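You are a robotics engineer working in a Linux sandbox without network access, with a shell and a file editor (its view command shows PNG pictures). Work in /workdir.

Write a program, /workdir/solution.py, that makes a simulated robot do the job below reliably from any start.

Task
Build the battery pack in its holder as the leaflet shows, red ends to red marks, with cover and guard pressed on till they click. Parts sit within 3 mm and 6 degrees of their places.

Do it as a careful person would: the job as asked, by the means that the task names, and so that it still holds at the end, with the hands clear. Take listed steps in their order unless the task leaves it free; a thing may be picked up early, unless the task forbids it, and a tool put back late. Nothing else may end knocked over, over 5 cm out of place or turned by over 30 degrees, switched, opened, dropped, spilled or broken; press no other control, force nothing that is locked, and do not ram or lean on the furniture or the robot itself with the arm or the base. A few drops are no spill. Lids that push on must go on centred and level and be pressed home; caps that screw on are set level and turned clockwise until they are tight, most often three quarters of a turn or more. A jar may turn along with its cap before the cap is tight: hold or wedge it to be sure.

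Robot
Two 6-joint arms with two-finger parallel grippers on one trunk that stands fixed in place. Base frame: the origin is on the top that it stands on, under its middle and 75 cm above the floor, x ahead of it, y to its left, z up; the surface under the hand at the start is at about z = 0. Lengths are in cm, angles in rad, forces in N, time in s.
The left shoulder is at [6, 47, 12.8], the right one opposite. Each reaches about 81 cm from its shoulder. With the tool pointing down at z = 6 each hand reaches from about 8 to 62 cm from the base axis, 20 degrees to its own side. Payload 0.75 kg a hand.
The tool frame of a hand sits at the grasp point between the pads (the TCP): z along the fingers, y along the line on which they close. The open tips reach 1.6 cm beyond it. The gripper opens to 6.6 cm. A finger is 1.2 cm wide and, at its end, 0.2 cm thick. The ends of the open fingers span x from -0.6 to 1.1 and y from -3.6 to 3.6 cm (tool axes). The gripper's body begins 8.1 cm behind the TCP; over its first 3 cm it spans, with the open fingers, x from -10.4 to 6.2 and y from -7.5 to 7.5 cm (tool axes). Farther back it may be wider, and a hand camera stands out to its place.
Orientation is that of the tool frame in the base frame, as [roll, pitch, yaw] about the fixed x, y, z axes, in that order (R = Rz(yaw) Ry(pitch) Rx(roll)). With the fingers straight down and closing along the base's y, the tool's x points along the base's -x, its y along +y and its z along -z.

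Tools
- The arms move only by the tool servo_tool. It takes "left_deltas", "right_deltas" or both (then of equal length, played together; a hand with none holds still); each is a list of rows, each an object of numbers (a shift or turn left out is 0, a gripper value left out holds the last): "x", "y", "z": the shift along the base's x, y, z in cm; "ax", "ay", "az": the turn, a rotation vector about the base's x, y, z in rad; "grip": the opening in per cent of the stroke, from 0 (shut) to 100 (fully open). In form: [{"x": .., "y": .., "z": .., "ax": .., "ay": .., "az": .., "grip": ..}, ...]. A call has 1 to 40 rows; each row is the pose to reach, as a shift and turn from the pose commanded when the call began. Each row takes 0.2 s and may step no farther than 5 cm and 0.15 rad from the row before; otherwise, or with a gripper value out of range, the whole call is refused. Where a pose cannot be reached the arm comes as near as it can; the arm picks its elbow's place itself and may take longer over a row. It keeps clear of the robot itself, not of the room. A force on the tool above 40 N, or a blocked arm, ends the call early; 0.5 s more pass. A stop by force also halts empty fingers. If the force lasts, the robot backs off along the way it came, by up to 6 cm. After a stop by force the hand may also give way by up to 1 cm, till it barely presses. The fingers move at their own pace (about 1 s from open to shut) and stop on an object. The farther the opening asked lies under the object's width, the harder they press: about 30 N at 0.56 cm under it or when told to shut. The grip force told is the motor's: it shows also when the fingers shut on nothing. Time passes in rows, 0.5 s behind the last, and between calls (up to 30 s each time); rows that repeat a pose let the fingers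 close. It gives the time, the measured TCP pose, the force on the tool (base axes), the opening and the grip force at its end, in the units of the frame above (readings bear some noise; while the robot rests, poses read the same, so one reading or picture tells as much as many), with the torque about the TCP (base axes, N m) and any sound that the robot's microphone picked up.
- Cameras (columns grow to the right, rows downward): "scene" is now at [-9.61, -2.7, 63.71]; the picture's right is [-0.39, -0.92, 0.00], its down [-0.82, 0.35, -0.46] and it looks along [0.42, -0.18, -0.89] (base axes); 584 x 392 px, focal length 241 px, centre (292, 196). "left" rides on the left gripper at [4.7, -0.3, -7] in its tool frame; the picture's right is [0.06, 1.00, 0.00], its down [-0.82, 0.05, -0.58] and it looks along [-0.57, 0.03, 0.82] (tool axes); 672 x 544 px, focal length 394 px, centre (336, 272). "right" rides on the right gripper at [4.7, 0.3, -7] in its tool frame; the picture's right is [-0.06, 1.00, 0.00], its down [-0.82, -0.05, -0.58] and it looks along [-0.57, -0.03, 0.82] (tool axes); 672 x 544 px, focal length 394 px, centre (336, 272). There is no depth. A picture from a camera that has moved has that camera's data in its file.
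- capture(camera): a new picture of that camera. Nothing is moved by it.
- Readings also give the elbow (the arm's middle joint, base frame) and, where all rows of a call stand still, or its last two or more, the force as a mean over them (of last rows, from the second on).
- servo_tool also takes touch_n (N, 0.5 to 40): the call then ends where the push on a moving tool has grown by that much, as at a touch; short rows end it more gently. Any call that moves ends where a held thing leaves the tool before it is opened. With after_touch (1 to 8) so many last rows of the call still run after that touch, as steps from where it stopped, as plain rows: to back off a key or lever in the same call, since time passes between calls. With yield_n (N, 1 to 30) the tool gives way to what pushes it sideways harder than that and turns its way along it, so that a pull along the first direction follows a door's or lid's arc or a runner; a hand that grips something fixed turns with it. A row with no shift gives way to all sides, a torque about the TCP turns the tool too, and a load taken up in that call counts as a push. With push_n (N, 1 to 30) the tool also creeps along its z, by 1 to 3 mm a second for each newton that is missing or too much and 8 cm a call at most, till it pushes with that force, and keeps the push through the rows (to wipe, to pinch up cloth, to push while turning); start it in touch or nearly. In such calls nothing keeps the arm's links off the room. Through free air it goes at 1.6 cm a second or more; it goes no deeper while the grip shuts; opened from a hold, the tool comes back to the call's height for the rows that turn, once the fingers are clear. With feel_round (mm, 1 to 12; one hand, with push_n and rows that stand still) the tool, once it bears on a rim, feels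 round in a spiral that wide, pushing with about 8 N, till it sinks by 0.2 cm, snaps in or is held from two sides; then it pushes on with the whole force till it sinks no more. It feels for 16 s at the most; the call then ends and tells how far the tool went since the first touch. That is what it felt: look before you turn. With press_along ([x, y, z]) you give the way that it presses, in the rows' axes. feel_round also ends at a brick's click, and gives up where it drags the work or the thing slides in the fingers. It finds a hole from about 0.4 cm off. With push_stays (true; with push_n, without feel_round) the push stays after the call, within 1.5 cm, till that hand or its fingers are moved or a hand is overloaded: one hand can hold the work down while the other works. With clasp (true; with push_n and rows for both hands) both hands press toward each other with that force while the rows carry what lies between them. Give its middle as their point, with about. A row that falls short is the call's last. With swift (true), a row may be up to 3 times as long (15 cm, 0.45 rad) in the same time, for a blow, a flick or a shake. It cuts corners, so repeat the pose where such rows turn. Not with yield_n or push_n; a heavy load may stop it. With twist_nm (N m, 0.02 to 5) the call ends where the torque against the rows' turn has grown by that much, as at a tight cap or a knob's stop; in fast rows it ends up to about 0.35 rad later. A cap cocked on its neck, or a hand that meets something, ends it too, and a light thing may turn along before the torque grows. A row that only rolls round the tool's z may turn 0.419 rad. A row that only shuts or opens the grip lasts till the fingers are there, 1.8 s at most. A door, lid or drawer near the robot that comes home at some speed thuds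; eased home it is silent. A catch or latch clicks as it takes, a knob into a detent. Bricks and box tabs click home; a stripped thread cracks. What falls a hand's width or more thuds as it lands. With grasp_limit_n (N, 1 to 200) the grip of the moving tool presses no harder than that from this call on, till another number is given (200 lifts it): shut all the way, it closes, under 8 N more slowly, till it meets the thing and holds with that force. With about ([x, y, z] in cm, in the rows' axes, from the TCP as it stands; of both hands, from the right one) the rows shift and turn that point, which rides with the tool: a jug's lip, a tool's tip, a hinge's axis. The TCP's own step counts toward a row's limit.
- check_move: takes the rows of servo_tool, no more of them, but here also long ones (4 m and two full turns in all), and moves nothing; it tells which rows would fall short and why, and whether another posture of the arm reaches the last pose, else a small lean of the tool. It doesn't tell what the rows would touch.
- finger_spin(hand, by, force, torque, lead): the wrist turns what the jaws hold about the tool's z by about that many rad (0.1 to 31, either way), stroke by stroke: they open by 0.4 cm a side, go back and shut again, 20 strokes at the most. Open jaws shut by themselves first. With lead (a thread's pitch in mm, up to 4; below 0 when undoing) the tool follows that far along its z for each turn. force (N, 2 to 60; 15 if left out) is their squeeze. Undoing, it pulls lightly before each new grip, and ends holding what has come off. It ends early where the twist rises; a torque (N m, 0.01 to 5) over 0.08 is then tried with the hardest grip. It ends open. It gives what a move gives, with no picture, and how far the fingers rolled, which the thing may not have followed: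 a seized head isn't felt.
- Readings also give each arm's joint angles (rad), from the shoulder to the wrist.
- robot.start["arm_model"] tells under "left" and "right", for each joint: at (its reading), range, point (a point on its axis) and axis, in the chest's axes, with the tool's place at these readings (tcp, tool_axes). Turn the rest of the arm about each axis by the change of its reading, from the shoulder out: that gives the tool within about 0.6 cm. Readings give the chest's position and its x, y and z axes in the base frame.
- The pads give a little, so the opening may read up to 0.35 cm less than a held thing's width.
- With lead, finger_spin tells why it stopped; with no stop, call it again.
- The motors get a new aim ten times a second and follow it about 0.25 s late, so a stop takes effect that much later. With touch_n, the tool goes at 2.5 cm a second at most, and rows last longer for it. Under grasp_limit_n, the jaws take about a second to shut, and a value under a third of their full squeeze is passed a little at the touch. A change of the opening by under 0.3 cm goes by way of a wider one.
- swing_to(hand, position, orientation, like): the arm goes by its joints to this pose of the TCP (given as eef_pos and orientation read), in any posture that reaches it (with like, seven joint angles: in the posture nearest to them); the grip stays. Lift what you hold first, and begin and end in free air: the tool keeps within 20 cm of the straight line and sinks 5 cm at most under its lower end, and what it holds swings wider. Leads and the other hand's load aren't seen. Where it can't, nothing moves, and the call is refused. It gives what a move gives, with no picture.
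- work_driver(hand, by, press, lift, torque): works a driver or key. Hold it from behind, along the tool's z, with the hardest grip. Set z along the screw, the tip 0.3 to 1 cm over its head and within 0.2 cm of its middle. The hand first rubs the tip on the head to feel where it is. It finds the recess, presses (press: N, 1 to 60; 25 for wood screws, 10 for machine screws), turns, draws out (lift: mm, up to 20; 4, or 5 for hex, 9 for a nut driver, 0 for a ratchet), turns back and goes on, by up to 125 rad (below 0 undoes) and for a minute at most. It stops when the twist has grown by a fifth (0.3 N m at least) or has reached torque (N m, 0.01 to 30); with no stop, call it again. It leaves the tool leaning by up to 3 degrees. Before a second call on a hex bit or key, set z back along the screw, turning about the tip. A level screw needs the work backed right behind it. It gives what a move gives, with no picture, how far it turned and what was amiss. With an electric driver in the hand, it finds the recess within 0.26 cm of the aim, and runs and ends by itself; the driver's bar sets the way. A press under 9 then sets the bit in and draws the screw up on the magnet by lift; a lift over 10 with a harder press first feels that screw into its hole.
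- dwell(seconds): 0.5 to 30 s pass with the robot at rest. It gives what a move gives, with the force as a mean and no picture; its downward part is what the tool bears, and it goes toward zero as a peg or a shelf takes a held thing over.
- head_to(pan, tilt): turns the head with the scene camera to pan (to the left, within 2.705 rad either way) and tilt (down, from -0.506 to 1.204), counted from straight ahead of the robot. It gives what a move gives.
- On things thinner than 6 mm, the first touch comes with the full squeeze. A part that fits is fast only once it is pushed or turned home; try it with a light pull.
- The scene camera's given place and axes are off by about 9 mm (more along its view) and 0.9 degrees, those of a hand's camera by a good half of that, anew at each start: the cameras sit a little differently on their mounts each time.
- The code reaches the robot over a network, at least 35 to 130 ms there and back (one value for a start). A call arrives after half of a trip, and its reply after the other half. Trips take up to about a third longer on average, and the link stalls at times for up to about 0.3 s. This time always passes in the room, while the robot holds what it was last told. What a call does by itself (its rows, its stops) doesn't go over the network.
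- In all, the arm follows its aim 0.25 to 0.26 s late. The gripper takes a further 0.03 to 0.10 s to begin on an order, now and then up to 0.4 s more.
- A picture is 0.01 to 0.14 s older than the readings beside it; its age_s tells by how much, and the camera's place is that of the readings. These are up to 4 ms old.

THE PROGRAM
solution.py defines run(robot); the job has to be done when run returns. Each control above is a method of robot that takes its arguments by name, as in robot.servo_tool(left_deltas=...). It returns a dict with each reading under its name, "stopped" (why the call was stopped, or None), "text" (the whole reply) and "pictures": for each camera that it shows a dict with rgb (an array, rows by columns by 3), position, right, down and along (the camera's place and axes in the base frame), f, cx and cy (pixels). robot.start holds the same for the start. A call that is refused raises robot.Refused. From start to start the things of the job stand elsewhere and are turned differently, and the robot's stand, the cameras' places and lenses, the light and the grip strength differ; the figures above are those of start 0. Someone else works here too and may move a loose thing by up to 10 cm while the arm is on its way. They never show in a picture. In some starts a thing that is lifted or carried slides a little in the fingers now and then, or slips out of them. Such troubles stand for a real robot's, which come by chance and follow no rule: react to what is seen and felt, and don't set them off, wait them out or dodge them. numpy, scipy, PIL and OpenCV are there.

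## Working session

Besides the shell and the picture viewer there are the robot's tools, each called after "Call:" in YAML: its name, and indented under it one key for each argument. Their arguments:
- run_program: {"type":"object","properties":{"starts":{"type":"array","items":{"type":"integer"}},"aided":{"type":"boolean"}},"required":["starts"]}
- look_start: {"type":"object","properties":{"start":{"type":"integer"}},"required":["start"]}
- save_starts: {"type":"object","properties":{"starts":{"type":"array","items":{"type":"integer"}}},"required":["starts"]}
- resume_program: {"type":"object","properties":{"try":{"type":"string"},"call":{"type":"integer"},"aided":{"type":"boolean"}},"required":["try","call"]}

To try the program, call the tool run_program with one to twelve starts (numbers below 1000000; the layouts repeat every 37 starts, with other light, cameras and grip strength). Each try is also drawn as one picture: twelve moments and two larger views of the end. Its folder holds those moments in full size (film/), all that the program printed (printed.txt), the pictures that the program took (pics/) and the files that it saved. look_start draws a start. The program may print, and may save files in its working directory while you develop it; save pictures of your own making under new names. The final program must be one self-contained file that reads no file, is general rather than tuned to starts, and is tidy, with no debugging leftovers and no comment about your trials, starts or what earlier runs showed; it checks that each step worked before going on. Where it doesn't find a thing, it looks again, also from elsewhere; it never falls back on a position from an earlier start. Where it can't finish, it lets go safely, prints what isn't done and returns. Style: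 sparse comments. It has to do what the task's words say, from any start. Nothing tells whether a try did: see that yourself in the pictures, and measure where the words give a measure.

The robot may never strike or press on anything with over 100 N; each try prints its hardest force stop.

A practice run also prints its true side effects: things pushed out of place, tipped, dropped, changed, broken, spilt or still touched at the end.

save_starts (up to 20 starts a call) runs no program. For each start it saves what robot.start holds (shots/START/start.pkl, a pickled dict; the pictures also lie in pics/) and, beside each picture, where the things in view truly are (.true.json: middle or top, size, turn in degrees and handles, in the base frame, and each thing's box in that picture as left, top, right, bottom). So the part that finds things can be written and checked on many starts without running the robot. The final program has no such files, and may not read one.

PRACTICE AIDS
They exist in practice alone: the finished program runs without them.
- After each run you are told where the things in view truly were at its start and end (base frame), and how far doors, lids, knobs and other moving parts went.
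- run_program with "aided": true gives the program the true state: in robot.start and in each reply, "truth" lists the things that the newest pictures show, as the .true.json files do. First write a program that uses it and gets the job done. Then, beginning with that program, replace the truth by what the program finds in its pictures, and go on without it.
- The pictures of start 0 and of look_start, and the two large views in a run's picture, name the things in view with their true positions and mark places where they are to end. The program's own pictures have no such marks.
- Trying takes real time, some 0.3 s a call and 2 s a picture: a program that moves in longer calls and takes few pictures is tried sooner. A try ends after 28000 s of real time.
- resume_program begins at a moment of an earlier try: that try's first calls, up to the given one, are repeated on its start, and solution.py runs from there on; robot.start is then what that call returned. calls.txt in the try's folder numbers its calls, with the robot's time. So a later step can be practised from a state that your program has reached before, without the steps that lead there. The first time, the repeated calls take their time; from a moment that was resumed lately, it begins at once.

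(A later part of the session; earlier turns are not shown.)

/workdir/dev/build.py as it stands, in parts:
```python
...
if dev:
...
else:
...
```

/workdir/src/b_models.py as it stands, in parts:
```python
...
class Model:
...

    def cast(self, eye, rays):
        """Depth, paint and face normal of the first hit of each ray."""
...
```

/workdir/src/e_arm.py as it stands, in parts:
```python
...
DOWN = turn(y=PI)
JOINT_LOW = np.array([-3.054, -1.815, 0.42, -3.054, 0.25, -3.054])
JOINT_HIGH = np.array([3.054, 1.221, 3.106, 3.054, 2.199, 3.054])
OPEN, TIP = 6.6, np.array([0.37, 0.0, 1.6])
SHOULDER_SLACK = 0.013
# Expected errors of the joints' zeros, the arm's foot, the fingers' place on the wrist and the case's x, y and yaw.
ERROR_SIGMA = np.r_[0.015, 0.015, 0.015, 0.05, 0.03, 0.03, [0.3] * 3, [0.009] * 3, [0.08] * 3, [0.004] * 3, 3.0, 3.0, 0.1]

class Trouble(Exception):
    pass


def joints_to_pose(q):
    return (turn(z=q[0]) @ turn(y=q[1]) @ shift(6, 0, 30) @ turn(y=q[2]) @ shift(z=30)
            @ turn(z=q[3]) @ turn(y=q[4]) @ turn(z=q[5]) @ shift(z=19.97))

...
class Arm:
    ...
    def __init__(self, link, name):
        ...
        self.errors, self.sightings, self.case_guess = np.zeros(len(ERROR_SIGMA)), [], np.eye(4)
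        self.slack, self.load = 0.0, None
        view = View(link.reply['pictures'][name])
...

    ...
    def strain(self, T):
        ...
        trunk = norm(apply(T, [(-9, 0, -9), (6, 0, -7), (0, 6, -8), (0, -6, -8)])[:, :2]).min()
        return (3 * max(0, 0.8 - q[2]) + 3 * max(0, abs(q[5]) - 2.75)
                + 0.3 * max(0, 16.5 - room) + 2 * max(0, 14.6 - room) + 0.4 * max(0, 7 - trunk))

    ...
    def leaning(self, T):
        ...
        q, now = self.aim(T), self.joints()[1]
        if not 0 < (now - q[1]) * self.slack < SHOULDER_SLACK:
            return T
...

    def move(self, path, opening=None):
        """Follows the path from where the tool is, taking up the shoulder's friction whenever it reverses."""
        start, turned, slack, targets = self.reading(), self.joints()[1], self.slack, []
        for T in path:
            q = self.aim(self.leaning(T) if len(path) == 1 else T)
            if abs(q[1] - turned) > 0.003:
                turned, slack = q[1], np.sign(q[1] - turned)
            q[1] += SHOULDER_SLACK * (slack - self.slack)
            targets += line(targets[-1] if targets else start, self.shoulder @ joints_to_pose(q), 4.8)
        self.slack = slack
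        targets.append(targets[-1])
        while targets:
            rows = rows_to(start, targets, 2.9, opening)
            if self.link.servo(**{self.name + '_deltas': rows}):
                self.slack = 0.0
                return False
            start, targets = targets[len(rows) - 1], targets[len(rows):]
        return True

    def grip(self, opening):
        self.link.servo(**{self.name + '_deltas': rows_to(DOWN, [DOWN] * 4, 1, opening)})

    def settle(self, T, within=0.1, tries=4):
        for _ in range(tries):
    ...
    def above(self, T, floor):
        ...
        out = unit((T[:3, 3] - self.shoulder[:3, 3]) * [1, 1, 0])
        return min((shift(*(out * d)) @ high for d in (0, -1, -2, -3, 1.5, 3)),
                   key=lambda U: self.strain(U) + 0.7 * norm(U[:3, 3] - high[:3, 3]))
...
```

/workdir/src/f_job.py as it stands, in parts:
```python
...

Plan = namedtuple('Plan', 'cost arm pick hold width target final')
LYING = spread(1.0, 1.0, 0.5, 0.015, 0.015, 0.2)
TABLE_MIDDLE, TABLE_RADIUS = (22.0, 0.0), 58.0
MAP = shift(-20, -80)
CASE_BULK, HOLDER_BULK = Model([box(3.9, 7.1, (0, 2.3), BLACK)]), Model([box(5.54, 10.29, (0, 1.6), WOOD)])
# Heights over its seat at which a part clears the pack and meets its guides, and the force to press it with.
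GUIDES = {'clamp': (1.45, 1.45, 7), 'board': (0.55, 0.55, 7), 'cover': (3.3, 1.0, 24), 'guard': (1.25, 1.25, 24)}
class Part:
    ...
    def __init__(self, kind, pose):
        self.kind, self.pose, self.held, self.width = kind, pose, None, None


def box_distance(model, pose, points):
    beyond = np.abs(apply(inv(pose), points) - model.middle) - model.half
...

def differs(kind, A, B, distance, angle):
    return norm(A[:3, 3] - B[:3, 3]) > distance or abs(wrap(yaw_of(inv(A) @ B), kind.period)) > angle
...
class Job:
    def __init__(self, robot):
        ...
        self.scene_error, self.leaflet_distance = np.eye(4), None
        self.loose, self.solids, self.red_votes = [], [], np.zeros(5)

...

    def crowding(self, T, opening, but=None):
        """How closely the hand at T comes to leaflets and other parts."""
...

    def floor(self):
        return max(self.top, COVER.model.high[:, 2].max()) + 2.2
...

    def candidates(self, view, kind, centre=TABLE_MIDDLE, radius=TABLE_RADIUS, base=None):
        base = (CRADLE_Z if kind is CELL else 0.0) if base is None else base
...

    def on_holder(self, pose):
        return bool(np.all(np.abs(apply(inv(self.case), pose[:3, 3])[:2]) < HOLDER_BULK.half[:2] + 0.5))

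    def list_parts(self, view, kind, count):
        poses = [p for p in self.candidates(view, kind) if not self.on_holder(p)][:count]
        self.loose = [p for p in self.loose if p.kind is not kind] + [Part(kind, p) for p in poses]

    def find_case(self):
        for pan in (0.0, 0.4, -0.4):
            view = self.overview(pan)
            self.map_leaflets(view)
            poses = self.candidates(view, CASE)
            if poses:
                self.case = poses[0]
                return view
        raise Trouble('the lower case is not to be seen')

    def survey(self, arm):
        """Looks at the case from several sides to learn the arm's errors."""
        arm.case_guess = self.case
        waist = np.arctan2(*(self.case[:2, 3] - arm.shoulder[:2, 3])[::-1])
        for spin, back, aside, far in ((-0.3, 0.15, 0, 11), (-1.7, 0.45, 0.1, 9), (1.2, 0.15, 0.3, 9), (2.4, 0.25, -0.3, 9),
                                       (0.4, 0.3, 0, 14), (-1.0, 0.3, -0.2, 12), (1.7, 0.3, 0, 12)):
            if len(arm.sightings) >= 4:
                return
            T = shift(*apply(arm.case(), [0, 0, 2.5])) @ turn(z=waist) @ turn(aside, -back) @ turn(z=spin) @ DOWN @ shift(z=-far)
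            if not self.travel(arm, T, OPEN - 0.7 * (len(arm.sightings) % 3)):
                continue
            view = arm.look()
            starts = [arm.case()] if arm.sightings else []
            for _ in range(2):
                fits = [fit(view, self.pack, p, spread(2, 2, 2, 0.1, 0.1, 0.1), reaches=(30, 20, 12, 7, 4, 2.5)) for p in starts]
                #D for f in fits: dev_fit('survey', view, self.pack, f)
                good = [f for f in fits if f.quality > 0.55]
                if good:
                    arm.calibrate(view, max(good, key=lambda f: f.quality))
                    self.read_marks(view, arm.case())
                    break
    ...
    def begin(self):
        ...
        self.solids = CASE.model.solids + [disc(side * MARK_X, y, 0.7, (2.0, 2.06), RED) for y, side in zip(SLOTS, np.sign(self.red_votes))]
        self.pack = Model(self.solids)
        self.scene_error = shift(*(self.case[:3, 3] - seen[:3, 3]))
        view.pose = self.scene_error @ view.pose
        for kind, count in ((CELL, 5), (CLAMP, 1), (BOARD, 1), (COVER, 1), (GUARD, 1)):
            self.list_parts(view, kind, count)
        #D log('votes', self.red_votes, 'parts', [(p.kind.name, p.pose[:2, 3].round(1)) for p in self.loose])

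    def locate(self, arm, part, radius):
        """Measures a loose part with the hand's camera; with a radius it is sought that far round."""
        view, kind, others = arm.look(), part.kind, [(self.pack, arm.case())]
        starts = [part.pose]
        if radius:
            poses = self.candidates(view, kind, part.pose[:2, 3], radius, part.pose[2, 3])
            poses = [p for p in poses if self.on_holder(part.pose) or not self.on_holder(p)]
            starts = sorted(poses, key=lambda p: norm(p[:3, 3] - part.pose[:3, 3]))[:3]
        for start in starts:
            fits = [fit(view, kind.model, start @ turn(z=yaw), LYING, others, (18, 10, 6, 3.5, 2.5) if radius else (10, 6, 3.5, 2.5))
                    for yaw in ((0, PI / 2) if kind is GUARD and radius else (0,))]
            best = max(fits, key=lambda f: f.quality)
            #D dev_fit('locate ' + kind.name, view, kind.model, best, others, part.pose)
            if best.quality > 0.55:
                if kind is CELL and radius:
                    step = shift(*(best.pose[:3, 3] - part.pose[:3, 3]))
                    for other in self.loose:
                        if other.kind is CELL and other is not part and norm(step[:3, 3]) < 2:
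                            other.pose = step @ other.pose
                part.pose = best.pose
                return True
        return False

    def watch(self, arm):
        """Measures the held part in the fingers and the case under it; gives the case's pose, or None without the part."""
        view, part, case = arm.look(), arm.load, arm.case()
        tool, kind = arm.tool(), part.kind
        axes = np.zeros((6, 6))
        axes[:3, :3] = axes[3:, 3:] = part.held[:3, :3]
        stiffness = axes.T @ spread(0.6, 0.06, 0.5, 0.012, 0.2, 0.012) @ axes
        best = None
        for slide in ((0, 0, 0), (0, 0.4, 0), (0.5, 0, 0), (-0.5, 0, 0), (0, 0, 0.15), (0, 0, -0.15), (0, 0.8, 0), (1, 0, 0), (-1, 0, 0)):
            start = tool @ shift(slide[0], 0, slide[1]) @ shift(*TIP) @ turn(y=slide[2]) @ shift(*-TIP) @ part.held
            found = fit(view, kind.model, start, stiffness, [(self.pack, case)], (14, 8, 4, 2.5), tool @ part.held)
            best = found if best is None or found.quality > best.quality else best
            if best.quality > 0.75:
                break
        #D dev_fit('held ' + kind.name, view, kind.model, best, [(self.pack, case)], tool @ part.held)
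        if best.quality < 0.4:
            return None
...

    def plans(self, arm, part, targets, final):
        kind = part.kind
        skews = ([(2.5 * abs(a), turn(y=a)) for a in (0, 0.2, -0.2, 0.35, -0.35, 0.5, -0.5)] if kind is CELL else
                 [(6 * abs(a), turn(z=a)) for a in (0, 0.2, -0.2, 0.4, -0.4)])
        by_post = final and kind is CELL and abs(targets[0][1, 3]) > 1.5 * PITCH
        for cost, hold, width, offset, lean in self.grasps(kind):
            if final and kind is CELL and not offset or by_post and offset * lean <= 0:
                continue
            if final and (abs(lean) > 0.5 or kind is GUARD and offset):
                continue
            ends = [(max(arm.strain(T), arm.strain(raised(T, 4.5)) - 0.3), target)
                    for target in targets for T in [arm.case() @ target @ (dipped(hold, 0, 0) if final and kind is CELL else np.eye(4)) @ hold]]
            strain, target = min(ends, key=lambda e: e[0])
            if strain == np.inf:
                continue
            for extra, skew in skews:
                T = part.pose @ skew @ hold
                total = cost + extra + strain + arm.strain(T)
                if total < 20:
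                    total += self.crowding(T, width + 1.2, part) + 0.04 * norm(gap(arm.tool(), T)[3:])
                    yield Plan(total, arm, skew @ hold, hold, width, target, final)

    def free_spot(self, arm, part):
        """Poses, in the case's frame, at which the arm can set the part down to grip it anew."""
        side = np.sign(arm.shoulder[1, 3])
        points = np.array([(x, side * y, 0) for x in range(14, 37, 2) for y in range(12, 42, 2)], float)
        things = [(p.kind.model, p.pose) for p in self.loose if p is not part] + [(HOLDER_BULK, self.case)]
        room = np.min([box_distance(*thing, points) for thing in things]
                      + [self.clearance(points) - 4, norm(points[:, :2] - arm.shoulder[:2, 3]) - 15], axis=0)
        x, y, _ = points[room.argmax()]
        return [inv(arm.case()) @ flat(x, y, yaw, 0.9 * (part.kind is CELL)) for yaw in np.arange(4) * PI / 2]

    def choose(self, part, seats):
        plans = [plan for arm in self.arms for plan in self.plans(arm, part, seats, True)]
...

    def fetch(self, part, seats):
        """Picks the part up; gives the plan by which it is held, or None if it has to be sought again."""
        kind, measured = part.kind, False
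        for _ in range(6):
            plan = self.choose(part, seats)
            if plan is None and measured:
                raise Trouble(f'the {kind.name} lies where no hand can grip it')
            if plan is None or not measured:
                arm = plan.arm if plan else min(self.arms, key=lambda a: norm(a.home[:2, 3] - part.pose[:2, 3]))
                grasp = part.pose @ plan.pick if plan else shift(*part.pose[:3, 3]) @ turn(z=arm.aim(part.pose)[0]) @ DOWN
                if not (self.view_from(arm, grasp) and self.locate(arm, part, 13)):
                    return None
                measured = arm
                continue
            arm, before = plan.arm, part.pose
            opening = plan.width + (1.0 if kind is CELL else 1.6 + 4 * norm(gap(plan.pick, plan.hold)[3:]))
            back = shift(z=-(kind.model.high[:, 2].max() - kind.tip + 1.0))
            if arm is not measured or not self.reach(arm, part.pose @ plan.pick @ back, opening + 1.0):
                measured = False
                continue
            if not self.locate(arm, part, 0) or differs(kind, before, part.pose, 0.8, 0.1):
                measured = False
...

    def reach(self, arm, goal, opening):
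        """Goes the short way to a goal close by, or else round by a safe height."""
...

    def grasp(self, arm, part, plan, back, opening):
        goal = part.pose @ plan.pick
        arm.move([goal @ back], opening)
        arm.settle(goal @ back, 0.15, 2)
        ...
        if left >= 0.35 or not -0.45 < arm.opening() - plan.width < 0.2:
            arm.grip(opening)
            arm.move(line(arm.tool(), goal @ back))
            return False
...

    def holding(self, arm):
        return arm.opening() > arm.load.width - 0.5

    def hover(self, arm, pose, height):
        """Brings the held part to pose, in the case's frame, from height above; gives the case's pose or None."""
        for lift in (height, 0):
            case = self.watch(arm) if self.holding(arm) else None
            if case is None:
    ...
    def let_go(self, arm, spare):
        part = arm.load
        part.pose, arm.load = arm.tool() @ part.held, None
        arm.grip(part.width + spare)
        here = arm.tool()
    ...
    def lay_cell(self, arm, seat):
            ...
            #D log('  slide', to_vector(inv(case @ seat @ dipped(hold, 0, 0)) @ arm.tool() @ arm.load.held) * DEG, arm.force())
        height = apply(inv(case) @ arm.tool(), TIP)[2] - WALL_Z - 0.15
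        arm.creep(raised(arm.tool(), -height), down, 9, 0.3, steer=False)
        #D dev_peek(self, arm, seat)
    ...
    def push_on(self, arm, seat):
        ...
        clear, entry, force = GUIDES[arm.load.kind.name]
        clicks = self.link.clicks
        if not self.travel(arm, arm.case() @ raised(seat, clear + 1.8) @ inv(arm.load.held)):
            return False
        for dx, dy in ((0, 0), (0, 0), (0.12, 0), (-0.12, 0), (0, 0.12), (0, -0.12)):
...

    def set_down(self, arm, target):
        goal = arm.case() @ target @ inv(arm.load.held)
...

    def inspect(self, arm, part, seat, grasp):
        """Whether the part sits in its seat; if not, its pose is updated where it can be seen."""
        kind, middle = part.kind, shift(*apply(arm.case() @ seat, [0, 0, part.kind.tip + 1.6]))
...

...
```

```bash
cd /workdir; cat > dev/t_fric.py <<'E'
import sys; sys.path.insert(0,'/workdir/dev')
from env import *
import matplotlib
E
python3 -c "import matplotlib; print(matplotlib.__version__)"; cat > dev/t_fric.py <<'E'
import sys; sys.path.insert(0,'/workdir/dev')
from env import *
def records(run):
    out=[]
    with open(f'/workdir/runs/{run}/servo.pk','rb') as f:
        while True:
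            try: out.append(pickle.load(f))
            except EOFError: return out
def rd(r,name):
    T=shift(*r[name+'_eef_pos']); T[:3,:3]=Rotation.from_euler('xyz',r[name+'_orientation']).as_matrix(); return T
def series(run,s,name):
    st=pickle.load(open(f'/workdir/shots/{s}/start.pkl','rb'))
    sh=shift(6,47 if name=='left' else -47,12.8)
    cmd=rd(st,name); rows=[]; qp=pose_to_joints(inv(sh)@cmd); cp=qp
    for a,r in records(run):
        if name+'_deltas' not in a: continue
        l=a[name+'_deltas'][-1]
        cmd=moved(cmd,np.array([l[k] for k in ('x','y','z','ax','ay','az')]))
        c=pose_to_joints(inv(sh)@cmd); q=pose_to_joints(inv(sh)@rd(r,name))
        rows.append((r['time'],len(a[name+'_deltas']),c-cp,q-qp,c-q,q,r['stopped'],r[name+'_wrist_force'])); qp,cp=q,c
    return rows
if __name__=='__main__':
  np.set_printoptions(precision=0,formatter={'float':lambda v:f'{v:5.0f}'})
  for t,n,dc,dq,e,q,st,F in series('014_start1',1,'left'):
    if t>150: print(f'{t:5.1f} {n:2d}','dc',np.clip(dc*1e3,-999,999),'dq',np.clip(dq*1e3,-999,999),'e',e*1e3,f'{q[1]:.2f} {q[2]:.2f}',st or '')
E
python3 dev/t_fric.py
```

```text
157.4 15 dc [ -999   475  -189   154  -262  -999] dq [ -999   454  -162   176  -269  -999] e [    5    19   -16    -5    -9     6] -0.09 2.18 
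158.4  2 dc [    2   -48    -9   -10   -14     8] dq [   -1   -20    -8     0   -14     1] e [    8    -9   -17   -16    -9    13] -0.11 2.17 
160.7  4 dc [   89   157    15   -11  -156    73] dq [   91   124     4   -23  -161    84] e [    6    25    -6    -3    -4     2] 0.01 2.17 
161.7  2 dc [   -2    11     8    18     3   -16] dq [   -1    12    10    17     0   -19] e [    5    24    -8    -2    -1     5] 0.03 2.18 
163.0  2 dc [    1    -0   -10    -7    16     8] dq [    0     1     1    -0    15     2] e [    6    23   -18    -9     0    10] 0.03 2.18 
164.0  2 dc [    1    -0   -11    -7     2     6] dq [    0     1    -9    -9     2     6] e [    6    21   -20    -7     1    10] 0.03 2.17 
165.1  2 dc [    4    10    11     6   -30    -3] dq [    2    10    -1     2   -21    -3] e [    8    21    -8    -3    -8    10] 0.04 2.17 
166.1  2 dc [    3     7    16     6   -20    -2] dq [    2     6    14    10   -23    -6] e [   10    22    -6    -7    -5    14] 0.04 2.18 
167.2  2 dc [    3    13     8    -2   -14     3] dq [    5     8    13    -1   -19     2] e [    8    28   -11    -8     0    15] 0.05 2.20 
168.2  2 dc [    1    18     1     2   -14    -2] dq [   -1    23     1     5   -11    -6] e [   10    22   -11   -10    -3    19] 0.08 2.20 
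169.2  2 dc [    3     0     3    -2   -12     3] dq [    4     1     0    -4    -9    16] e [    9    22    -8    -7    -6     6] 0.08 2.20 
170.9  4 dc [    0     0     0     0     0     0] dq [    1     0     2    -1    -5     1] e [    7    22    -9    -7    -1     4] 0.08 2.20 
172.3  4 dc [   -0   -81   -32   -12    86    18] dq [    0   -52   -18    -8    77     7] e [    6    -8   -23   -11     8    16] 0.02 2.18 
179.6 32 dc [  -13   568  -999  -127   546   999] dq [    0   568  -999  -148   583   999] e [   -6    -8     8     9   -29     2] 0.59 1.13 
181.4  6 dc [   -3   121  -134    -7    15   396] dq [   -6   124  -154    -0    25   396] e [   -3   -11    28     3   -40     2] 0.72 0.97 
182.5  2 dc [   -0  -104   129    -6  -119     5] dq [    0   -63   133    -5  -120    10] e [   -4   -52    24     1   -39    -4] 0.65 1.11 
183.5  2 dc [   -1   -15    -4    -1     1    -6] dq [   -1   -11     2    -1     2    -0] e [   -4   -57    17     1   -40    -9] 0.64 1.11 
185.2  2 dc [   22    44   -31   -56    28    27] dq [   16    -0   -26   -54    22    15] e [    2   -13    12    -0   -34     3] 0.64 1.08 
186.2  2 dc [    6    19   -17     0    16    13] dq [    8    19   -24    -2    21    16] e [    1   -13    19     2   -40    -0] 0.66 1.06 
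187.2  2 dc [   -2     2    13     3   -13    -3] dq [   -0    -1     5    -0   -13     1] e [   -1   -10    27     5   -40    -4] 0.66 1.06 
188.5  2 dc [   -2     4    10     3    -3    -4] dq [    0     5     7     1    -2    -3] e [   -3   -11    29     8   -41    -5] 0.67 1.07 
189.5  2 dc [   -2     3    12     2   -14    -1] dq [   -0     4    10     7   -10    -0] e [   -4   -13    31     3   -45    -6] 0.67 1.08 
190.5  2 dc [   -1     2    13    -5   -19     0] dq [   -2     3    17    -6   -23    -3] e [   -3   -14    27     5   -40    -3] 0.67 1.10 
191.6  2 dc [    0     4     8     1   -12     4] dq [   -0    -2    16     1   -16    -0] e [   -3    -8    19     5   -36     1] 0.67 1.11 
192.7  2 dc [    1     6    -8     1     4     4] dq [    0     4    -3     2     2     3] e [   -2    -6    14     4   -34     2] 0.67 1.11 
194.3  2 dc [    0     0    -3    -2     1     1] dq [   -0     4    -2     1     0     1] e [   -1   -10    13     1   -33     3] 0.68 1.11 
195.4  2 dc [    1    -0    -8    -2     8     1] dq [   -0     1    -7     0     6    -0] e [   -0   -11    13    -1   -32     4] 0.68 1.10 
196.5  2 dc [    1    -0    -3    -2     4     1] dq [    0    -1     2    -5     1     0] e [    0   -10     8     2   -29     4] 0.68 1.10 
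197.6  2 dc [    1    -0    -2     3     1     1] dq [    1     2   -11     0     9     2] e [    0   -12    17     4   -36     2] 0.68 1.09 
198.6  2 dc [   -0     0    13     2   -15    -2] dq [    0     3     2     2    -7     0] e [   -0   -15    28     4   -44     1] 0.68 1.09 
199.7  2 dc [   -0     0    13     0   -12    -2] dq [    0    -0    15     0   -13     0] e [   -1   -14    26     4   -42    -1] 0.68 1.11 
200.7  2 dc [   -1     0    13    -0   -17    -1] dq [   -1     2     6     1    -9    -1] e [   -1   -16    34     2   -50    -1] 0.68 1.12 
201.8  2 dc [    0     0    12    -2   -14     0] dq [   -0    -1    20    -0   -24    -2] e [   -0   -14    25     1   -40     1] 0.68 1.14 
202.9  2 dc [   -7    -0    -5    -1    15    -6] dq [   -1     1    -2    -1     3    -1] e [   -7   -16    22     0   -29    -3] 0.68 1.13 
203.9  2 dc [   -9     0    -6    -1    17    -7] dq [   -8    -2     3     1    12   -13] e [   -8   -14    14    -1   -23     2] 0.68 1.14 
204.9  2 dc [   -0     3     5    -0    -8     0] dq [   -0     1    -3     1     3    -1] e [   -8   -12    21    -2   -34     3] 0.68 1.13 
206.0  2 dc [   -0     3     5    -0    -8     0] dq [    0     0     1    -1    -3     3] e [   -8    -9    25    -1   -39     0] 0.68 1.14 
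207.1  2 dc [   -0     3     5    -0    -8     0] dq [   -0    -0     3    -0    -6     2] e [   -8    -6    27    -1   -41    -1] 0.68 1.14 
208.1  2 dc [   -0     3     4    -0    -7     0] dq [   -0     1     3     1    -7    -0] e [   -8    -4    28    -2   -41    -1] 0.69 1.14 
209.1  2 dc [   -0     1     2    -0    -3     0] dq [    0     0     2    -0    -2     0] e [   -8    -3    28    -2   -42    -1] 0.69 1.14 
211.8  4 dc [    0     0     0     0     0     0] dq [    1    -1     3    -3    -3     2] e [   -9    -2    25     1   -39    -2] 0.68 1.15 
213.7  6 dc [   -0   -53   -47     1    74    -3] dq [   -6    -3   -35    -0    69    -1] e [   -3   -53    12     2   -33    -4] 0.68 1.11 
216.9 12 dc [  -24   -96   -12    91    70  -743] dq [  -18   -97   -28    76    70  -735] e [   -9   -52    29    17   -33   -12] 0.59 1.08 
218.1  2 dc [   13   -25    59   -35   -38    12] dq [    7   -27    60   -30   -36     5] e [   -3   -50    28    13   -35    -6] 0.56 1.14 
226.2 29 dc [   93  -680   982    13  -187  -999] dq [   83  -725   999    32  -216  -999] e [    7    -5     2    -7    -7     1] -0.17 2.15 
227.2  2 dc [   22   -16    75   -33  -121    28] dq [   23   -22    78   -33  -119    22] e [    6     1    -1    -7    -9     7] -0.19 2.23 
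229.5  4 dc [   50   150    50     3  -176    52] dq [   48   124    51     2  -173    46] e [    8    27    -2    -6   -11    13] -0.07 2.28 
230.8  2 dc [    3    -0    -4    -1     6     9] dq [    4     4     1    -2    -0    14] e [    8    23    -7    -5    -5     8] -0.06 2.28 
231.8  2 dc [   -0    -0    -9     1    12    -5] dq [    0     0    -1     1     8    -2] e [    7    23   -15    -4    -1     5] -0.06 2.28 
232.9  2 dc [   -1    -0    -9     1     5    -3] dq [    2     1    -9     0     7    -5] e [    5    22   -15    -3    -3     7] -0.06 2.27 
234.0  2 dc [   -2     7    17     1   -36     2] dq [   -1     1     7     4   -32     0] e [    3    27    -4    -7    -8     9] -0.06 2.28 
235.0  2 dc [   -1    11    13    -4   -11     2] dq [   -1    12    11    -3   -11     1] e [    2    26    -3    -8    -8    11] -0.05 2.29 
236.0  2 dc [   -1    13    10    -1   -24     2] dq [    0    11    11    -0   -23    -0] e [    1    28    -3    -9    -9    13] -0.04 2.30 
237.1  2 dc [   -1    16     7    -1   -22     2] dq [   -3    16     9     2   -24     0] e [    3    27    -6   -12    -8    14] -0.02 2.31 
238.2  2 dc [    2     7     2    -3   -11     1] dq [    0     4     5    -5   -16     5] e [    5    30    -8   -10    -2    10] -0.02 2.31 
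239.8  4 dc [    0     0     0     0     0     0] dq [    0     3     0    -1    -1     1] e [    4    27    -8    -9    -2     9] -0.01 2.31 
241.3  4 dc [   -0   -87   -34     0    94    -1] dq [   -0   -52   -29    -4    97     6] e [    4    -8   -13    -5    -5     3] -0.06 2.28 Traceback (most recent call last):
  File "<string>", line 1, in <module>
    import matplotlib; print(matplotlib.__version__)
    ^^^^^^^^^^^^^^^^^
ModuleNotFoundError: No module named 'matplotlib'
```

```bash
cd /workdir; python3 - <<'E'
def sub(f,a,b,n=1):
    s=open(f).read(); assert s.count(a)>=1,(f,a); open(f,'w').write(s.replace(a,b) if n==0 else s.replace(a,b,n))
def cut(f,a,b,new):
    s=open(f).read(); i=s.index(a); j=s.index(b,i); open(f,'w').write(s[:i]+new+s[j:])
e='src/e_arm.py'
sub(e,'-1.815, 0.42,','-1.815, 0.6,')
sub(e,'SHOULDER_SLACK = 0.013\n','')
sub(e,'''class Trouble(Exception):
    pass
''','''class Trouble(Exception):
    pass


class Dropped(Exception):
    pass
''')
sub(e,'self.slack, self.load = 0.0, None','self.slack, self.load = np.zeros(6), None')
sub(e,'3 * max(0, 0.8 - q[2])','3 * max(0, 1.0 - q[2])')
sub(e,'if not 0 < (now - q[1]) * self.slack < SHOULDER_SLACK:','if not 0 < (now - q[1]) * self.slack[1] < 0.013:')
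cut(e,'    def move(self','    def grip','''    def move(self, path, opening=None):
        """Follows the path from where the tool is, taking up each joint's friction whenever it reverses."""
        start, turned, slack, targets = self.reading(), self.joints(), self.slack, []
        play = np.array([3, 8 + 0.19 * norm(start[:2, 3] - self.shoulder[:2, 3]), 4.5, 3, 3, 3]) / 1000
        for T in path:
            q = self.aim(self.leaning(T) if len(path) == 1 else T)
            moving = np.abs(q - turned) > 0.003
            turned, slack = np.where(moving, q, turned), np.where(moving, np.sign(q - turned), slack)
            targets += line(targets[-1] if targets else start, self.shoulder @ joints_to_pose(q + play * (slack - self.slack)), 4.8)
        self.slack = slack
        targets.append(targets[-1])
        while targets:
            rows = rows_to(start, targets, 2.9, opening)
            stopped = self.link.servo(**{self.name + '_deltas': rows})
            if self.load is not None and self.opening() < self.load.width - 0.6:
                raise Dropped
            if stopped:
                self.slack = np.zeros(6)
                return False
            start, targets = targets[len(rows) - 1], targets[len(rows):]
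        return True

''')
sub(e,'for d in (0, -1, -2, -3, 1.5, 3)),','for d in (0, -1, -2, -3, -4.5, 1.5, 3)),')
sub('src/b_models.py','''    def cast(self''','''    def distance(self, points):
        """Distance of each point from the nearest solid, negative inside."""
        offset = np.abs(points[:, None] - (self.low + self.high) / 2)
        half, radial = (self.high - self.low) / 2, (self.axis[:, None] >= 0) & (self.axis[:, None] != np.arange(3))
        beyond = np.where(radial, (norm(offset * radial)[..., None] - half) / np.sqrt(2), offset - half)
        return (norm(np.maximum(beyond, 0)) + np.minimum(beyond.max(2), 0)).min(1)

    def cast(self''')
f='src/f_job.py'
sub(f,"CASE_BULK, HOLDER_BULK = Model([box(3.9, 7.1, (0, 2.3), BLACK)]), Model([box(5.54, 10.29, (0, 1.6), WOOD)])\n","")
sub(f,"TABLE_MIDDLE,","ASKEW = spread(1.0, 1.0, 1.0, 0.15, 0.15, 0.2)\nTABLE_MIDDLE,")
cut(f,'def box_distance','def differs','')
cut(f,'    def crowding','    def floor','''    def things(self, but=None):
        return [(p.kind.model, p.pose) for p in self.loose if p is not but] + [(self.pack, self.case)] * (self.case is not None)

    def crowding(self, T, opening, but=None):
        """How closely the hand at T comes to the table, the leaflets and other things."""
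        points = apply(T, hand_points(opening))
        cost = 10 * max(0, 0.8 - points[points[:, 2].argsort()[:20], 2].max()) + 10 * max(0, -points[:, 2].min())
        if self.leaflet_distance is not None:
            cost += 0.6 * max(0, 3.5 - (self.clearance(points) + 0.25 * points[:, 2]).min())
        low = points[points[:, 2] < self.floor()]
        for model, pose in self.things(but):
            if len(low) and norm(pose[:3, 3] - T[:3, 3]) < 22:
                room = model.distance(apply(inv(pose), low)).min()
                cost += 1.5 * max(0, 0.7 - room) + 6 * max(0, -room)
        return cost

''')
sub(f,"cost = 10 * max(0, 0.8 - points[points[:, 2].argsort()[:20], 2].max()) + 10 * max(0, -points[:, 2].min())","cost = 5 * max(0, 1.2 - points[-10:, 2].min()) + 10 * max(0, -points[:, 2].min())")
cut(f,'    def candidates','    def find_case','''    def on_holder(self, pose):
        return bool(np.all(np.abs(apply(inv(self.case), pose[:3, 3])[:2]) < CASE.model.half[:2] + 0.5))

    def candidates(self, view, kind, centre=TABLE_MIDDLE, radius=TABLE_RADIUS):
        """Where this view may show such a part: first on the table, then fallen on the pack."""
        step = 0.35 if radius > 20 else 0.2
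        poses = spot(view, kind, centre, radius, CRADLE_Z if kind is CELL else 0.0, step)
        poses = [p for p in poses if self.clearance(p[None, :3, 3])[0] > 1]
        if kind is CASE:
            return poses
        fallen = spot(view, kind, self.case[:2, 3], 11, 5.6 if kind is GUARD else 3.5, step)
        return [p for p in poses if not self.on_holder(p)] + [
            p for p in fallen if self.on_holder(p) and norm(p[:2, 3] - centre) < radius
            and all(differs(kind, p, self.case @ seat, 1.3, 0.3) for k, seat in self.seated if k is kind)]

    def lookouts(self):
        for pan in (0.0, 0.4, -0.4):
            yield self.overview(pan)
        for (x, y, yaw), arm in itertools.product(((20, 4, 0), (20, 26, 0), (30, 6, 2.6), (28, 28, 2.6), (26, 46, 0.5)), self.arms):
            side = np.sign(arm.shoulder[1, 3])
            if self.travel(arm, flat(x, side * y, -side * yaw, 17) @ DOWN, OPEN):
                yield arm.look()

    def search(self, kind):
        """Looks all over the table for a loose part of this kind."""
        self.loose = [p for p in self.loose if p.kind is not kind]
        refuted = []
        for view in self.lookouts():
            parts = [Part(kind, p) for p in self.candidates(view, kind) if all(differs(kind, p, q, 2, 0.4) for q in refuted)]
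            for part in parts[:2]:
                refuted.append(part.pose)
                if self.find(part):
                    self.loose += [part] + [p for p in parts[:5] if kind is CELL and p is not part and not self.on_holder(p.pose)]
                    return part
        raise Trouble(f'no loose {kind.name} is to be seen')

''')
sub(f,"            self.list_parts(view, kind, count)\n        #D log('votes'","            self.loose += [Part(kind, p) for p in self.candidates(view, kind)[:count] if not self.on_holder(p)]\n        #D log('votes'")
sub(f,"self.loose, self.solids, self.red_votes = [], [], np.zeros(5)","self.loose, self.seated, self.solids, self.red_votes = [], [], [], np.zeros(5)")
cut(f,'    def locate','    def watch','''    def locate(self, arm, part, radius):
        """Measures a loose part with the hand's camera; with a radius it is sought that far round."""
        view, kind, others = arm.look(), part.kind, [(self.pack, arm.case())]
        starts, reaches = [part.pose], (10, 6, 3.5, 2.5)
        if radius:
            poses = self.candidates(view, kind, part.pose[:2, 3], radius)
            starts, reaches = sorted(poses, key=lambda p: norm(p[:3, 3] - part.pose[:3, 3]))[:4] + starts, (18, *reaches)
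        for start in starts:
            fits = [fit(view, kind.model, start @ turn(z=yaw), LYING, others, reaches)
                    for yaw in ((0, PI / 2) if kind is GUARD and radius else (0,))]
            best = max(fits, key=lambda f: f.quality)
            if best.quality < 0.7 or self.on_holder(best.pose):
                fits = [fit(view, kind.model, start @ turn(x=tilt), ASKEW, others, reaches) for tilt in (0, 0.2, -0.2)]
                best = max([best] + [f for f in fits if f.quality > best.quality + 0.08], key=lambda f: f.quality)
            #D dev_fit('locate ' + kind.name, view, kind.model, best, others, part.pose)
            if best.quality > 0.55 and all(differs(kind, best.pose, arm.case() @ seat, 0.9, 0.3) for k, seat in self.seated if k is kind):
                if kind is CELL and radius:
                    step = shift(*(best.pose[:3, 3] - part.pose[:3, 3]))
                    for other in self.loose:
                        if other.kind is CELL and other is not part and norm(step[:3, 3]) < 2:
                            other.pose = step @ other.pose
                part.pose = best.pose
                return True
        return False

    def nearest_arm(self, pose):
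        return min(self.arms, key=lambda arm: norm(arm.home[:2, 3] - pose[:2, 3]))

    def find(self, part):
        """Looks for the part from close by, round where it is thought to be."""
        arm = self.nearest_arm(part.pose)
        waist = np.arctan2(*(part.pose[:2, 3] - arm.shoulder[:2, 3])[::-1])
        for spin in (0.0, 2.0, -2.0):
            grasp = shift(*part.pose[:3, 3]) @ shift(z=part.kind.tip + 2.5) @ turn(z=waist + spin) @ DOWN
            if self.view_from(arm, grasp) and self.locate(arm, part, 13):
                return True
        return False

''')
cut(f,'    def plans','    def choose','''    def plans(self, arm, part, targets, final):
        kind, dip = part.kind, final and part.kind is CELL
        skews = ([(2.5 * abs(a), turn(y=a)) for a in (0, 0.2, -0.2, 0.35, -0.35, 0.5, -0.5)] if kind is CELL else
                 [(6 * abs(a), turn(z=a)) for a in (0, 0.2, -0.2, 0.4, -0.4)])
        by_post = dip and abs(targets[0][1, 3]) > 1.5 * PITCH
        for cost, hold, width, offset, lean in self.grasps(kind):
            if dip and not offset or by_post and offset * lean <= 0 or final and (abs(lean) > 0.5 or kind is GUARD and offset):
                continue
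            ends = [(max(arm.strain(T), arm.strain(raised(T, 4.5)) - 0.3) + 3 * abs(roll), target, turn(y=roll))
                    for target in targets for roll in ((0, 0.12, -0.12, 0.24, -0.24) if dip else (0,))
                    for T in [arm.case() @ target @ (dipped(hold, 0, 0) if dip else np.eye(4)) @ turn(y=roll) @ hold]]
            strain, target, roll = min(ends, key=lambda e: e[0])
            if strain == np.inf:
                continue
            for extra, skew in skews:
                T = part.pose @ skew @ hold
                total = cost + extra + strain + arm.strain(T)
                if total < 20:
                    opening = width + (1.6 + 4 * abs(skew[0, 1]) if kind is not CELL else 0.5 if self.on_holder(part.pose) else 1.0)
                    total += self.crowding(T, opening, part) + 0.04 * norm(gap(arm.tool(), T)[3:])
                    yield Plan(total, arm, skew @ hold, roll @ hold, width, opening, target, final)

    def free_spot(self, arm, part):
        """Poses, in the case's frame, at which the arm can set the part down to grip it anew."""
        side = np.sign(arm.shoulder[1, 3])
        points = np.array([(x, side * y, 0) for x in range(14, 37, 2) for y in range(12, 42, 2)], float)
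        room = np.min([model.distance(apply(inv(pose), points)) for model, pose in self.things(part)]
                      + [self.clearance(points) - 4, norm(points[:, :2] - arm.shoulder[:2, 3]) - 15], axis=0)
        x, y, _ = points[room.argmax()]
        return [inv(arm.case()) @ flat(x, y, yaw, 0.9 * (part.kind is CELL)) for yaw in np.arange(4) * PI / 2]

''')
sub(f,"'cost arm pick hold width target final'","'cost arm pick hold width opening target final'")
cut(f,'    def fetch','    def reach','''    def fetch(self, part, seats):
        """Picks the part up; gives the plan by which it is held, or None if it has to be sought again."""
        kind, measured = part.kind, None
        for _ in range(8):
            plan, before = self.choose(part, seats), part.pose
            if plan is None and measured:
                raise Trouble(f'the {kind.name} lies where no hand can grip it')
            if plan is None or plan.arm is not measured:
                if not (plan and self.view_from(plan.arm, part.pose @ plan.pick) and self.locate(plan.arm, part, 13)):
                    if not self.find(part):
                        return None
                measured = plan.arm if plan else self.nearest_arm(part.pose)
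                continue
            arm, measured = plan.arm, None
            back = shift(z=-(kind.model.high[:, 2].max() - kind.tip + 1.0))
            if (self.reach(arm, part.pose @ plan.pick @ back, plan.opening + 1.0) and self.locate(arm, part, 0)
                    and not differs(kind, before, part.pose, 0.8, 0.1) and self.grasp(arm, part, plan, back)):
                return plan
        return None

''')
sub(f,"def grasp(self, arm, part, plan, back, opening):","def grasp(self, arm, part, plan, back):")
sub(f,"arm.move([goal @ back], opening)","arm.move([goal @ back], plan.opening)")
sub(f,"            arm.grip(opening)\n","            arm.grip(plan.opening)\n")
cut(f,'    def holding','    def hover','')
sub(f,"case = self.watch(arm) if self.holding(arm) else None","case = self.watch(arm)")
sub(f,"""        height = apply(inv(case) @ arm.tool(), TIP)[2] - WALL_Z - 0.15
        arm.creep(raised(arm.tool(), -height), down, 9, 0.3, steer=False)""","""        tips = apply(arm.tool(), [TIP + (x, y, 0) for x in (-0.4, 0.4) for y in (-1, 1)])
        arm.creep(raised(arm.tool(), WALL_Z + 0.1 + case[2, 3] - tips[:, 2].min()), down, 9, 0.3, steer=False)""")
cut(f,'    def set_down','    def inspect','''    def set_down(self, arm):
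        """Lays the held part on a free piece of table or, with no way there, on what is under it."""
        goals = sorted((arm.case() @ target @ inv(arm.load.held) for target in self.free_spot(arm, arm.load)), key=arm.strain)
        any(self.travel(arm, raised(goal, 1.5)) for goal in goals[:2])
        arm.creep(raised(arm.tool(), -arm.lowest(arm.tool()) - 0.4), np.array([0, 0, -1.0]), 5)
        self.let_go(arm, 1.2)

''')
sub(f,'''    def inspect(self, arm, part, seat, grasp):''','''    def inspect(self, arm, part, seat):''')
sub(f,"turn(z=yaw_of(grasp @ DOWN)) @ DOWN\n        self.view_from(arm, min((upright @ turn(z=a) for a in (-0.7, 0.7)), key=lambda T: arm.strain(raised(T, 6))))",
"""DOWN
        poses = [upright @ turn(z=a) for a in (-0.8, 0.8, -2.35, 2.35)]
        self.view_from(arm, min(poses, key=lambda T: min(arm.strain(raised(T, 6)), 5) + 0.3 * norm(gap(arm.tool(), T)[3:])))""")
sub(f,"        self.pack = Model(self.solids)\n        self.top =","        self.seated.append((kind, seat))\n        self.pack = Model(self.solids)\n        self.top =")
s=open(f).read()
s=s[:s.index('    def fit_part')]+'''    def put_in(self, part, seats):
        """One attempt at taking the part to one of the seats; gives the arm that put it there, if one did."""
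        clicks = self.link.clicks
        try:
            plan = self.fetch(part, seats)
            if plan is None:
                self.loose.remove(part)
                return None
            if not (plan.final and (self.lay_cell if part.kind is CELL else self.push_on)(plan.arm, plan.target)):
                self.set_down(plan.arm)
            return plan.arm
        except Dropped:
            arm = next(arm for arm in self.arms if arm.load is part)
            #D log('DROPPED', part.kind.name, arm.tool()[:3, 3], self.link.reply['stopped'])
            self.let_go(arm, 1.2)
            part.pose = flat(*part.pose[:2, 3], yaw_of(part.pose), min(part.pose[2, 3], 3.5 if self.on_holder(part.pose) else 0.5))
            if not self.find(part):
                self.loose.remove(part)
                return None
            return self.nearest_arm(part.pose)

    def fit_part(self, kind, places):
        """Puts a part of this kind in the first of these places, unless it falls into another; removes that place."""
        turns = [turn(z=yaw) for yaw in np.arange(0, 6, kind.period)]
        for _ in range(10):
            parts, clicks = [p for p in self.loose if p.kind is kind] or [self.search(kind)], self.link.clicks
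            part = max(parts, key=lambda p: 100 * p.handled + min(norm(p.pose[:2, 3] - arm.shoulder[:2, 3]) for arm in self.arms))
            arm = self.put_in(part, [places[0] @ T for T in turns])
            for (i, place), T in itertools.product(enumerate(places), turns):
                if arm and not differs(kind, arm.case() @ place @ T, part.pose, 1.5, 0.2):
                    if self.link.clicks > clicks if kind in (COVER, GUARD) else self.inspect(arm, part, place @ T):
                        self.loose.remove(part)
                        self.add_to_pack(kind, places.pop(i))
                        #D log('DONE', kind.name)
                        return
        raise Trouble(f'the {kind.name} could not be put in')

    def build(self):
        self.begin()
        cells = [flat(0, SLOTS[slot], -np.sign(self.red_votes[slot]) * PI / 2, CELL_Z) for slot in (0, 4, 1, 3, 2)]
        while cells:
            self.fit_part(CELL, cells)
        for kind, height in ((CLAMP, POST_Z), (BOARD, 4.75), (COVER, 2.0), (GUARD, 6.3)):
            self.fit_part(kind, [shift(z=height)])

    def clear_away(self):
        for arm in self.arms:
            if arm.load is not None:
                try:
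                    self.set_down(arm)
                except Dropped:
                    self.let_go(arm, 1.2)
            self.park(arm)


def run(robot):
    job = Job(robot)
    #D dev_start(job)
    for step in (job.build, job.clear_away):
        try:
            step()
        except (Trouble, robot.Refused) as trouble:
            print(f'Not finished: {trouble}. In place: {", ".join(kind.name for kind, _ in job.seated) or "nothing"}.')
'''
s=s.replace("        clicks = self.link.clicks\n        try:\n            plan = self.fetch","        try:\n            plan = self.fetch")
s=s.replace("self.kind, self.pose, self.held, self.width = kind, pose, None, None","self.kind, self.pose, self.held, self.width, self.handled = kind, pose, None, None, False")
s=s.replace("        part.pose, arm.load = arm.tool() @ part.held, None\n","        part.pose, part.handled, arm.load = arm.tool() @ part.held, True, None\n        self.loose.append(part)\n")
open(f,'w').write(s)
E
grep -n "def grasps" -A8 src/f_job.py | head -12; python3 dev/build.py
```

```text
278:    def grasps(self, kind):
279-        """Ways to hold a part: cost, tool pose in the part's frame, width, offset from the middle and lean."""
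280-        for (side, width), flip, offset, lean in itertools.product(
281-                enumerate(kind.widths), (0, PI), kind.offsets, (0, 0.15, -0.15, 0.3, -0.3, 0.45, -0.45, 0.6, -0.6)):
282-            hold = (turn(z=flip + (1 - side) * PI / 2) @ shift(offset, 0, kind.tip + 0.45 * abs(np.sin(lean)))
283-                    @ turn(y=lean) @ DOWN @ shift(*-TIP))
284-            yield 1.5 * abs(lean) + 4 * lean ** 2 + 0.3 * abs(offset) + 0.05 * (offset > 0), hold, width, offset, lean
285-
286-    def plans(self, arm, part, targets, final):
1380 lines
```

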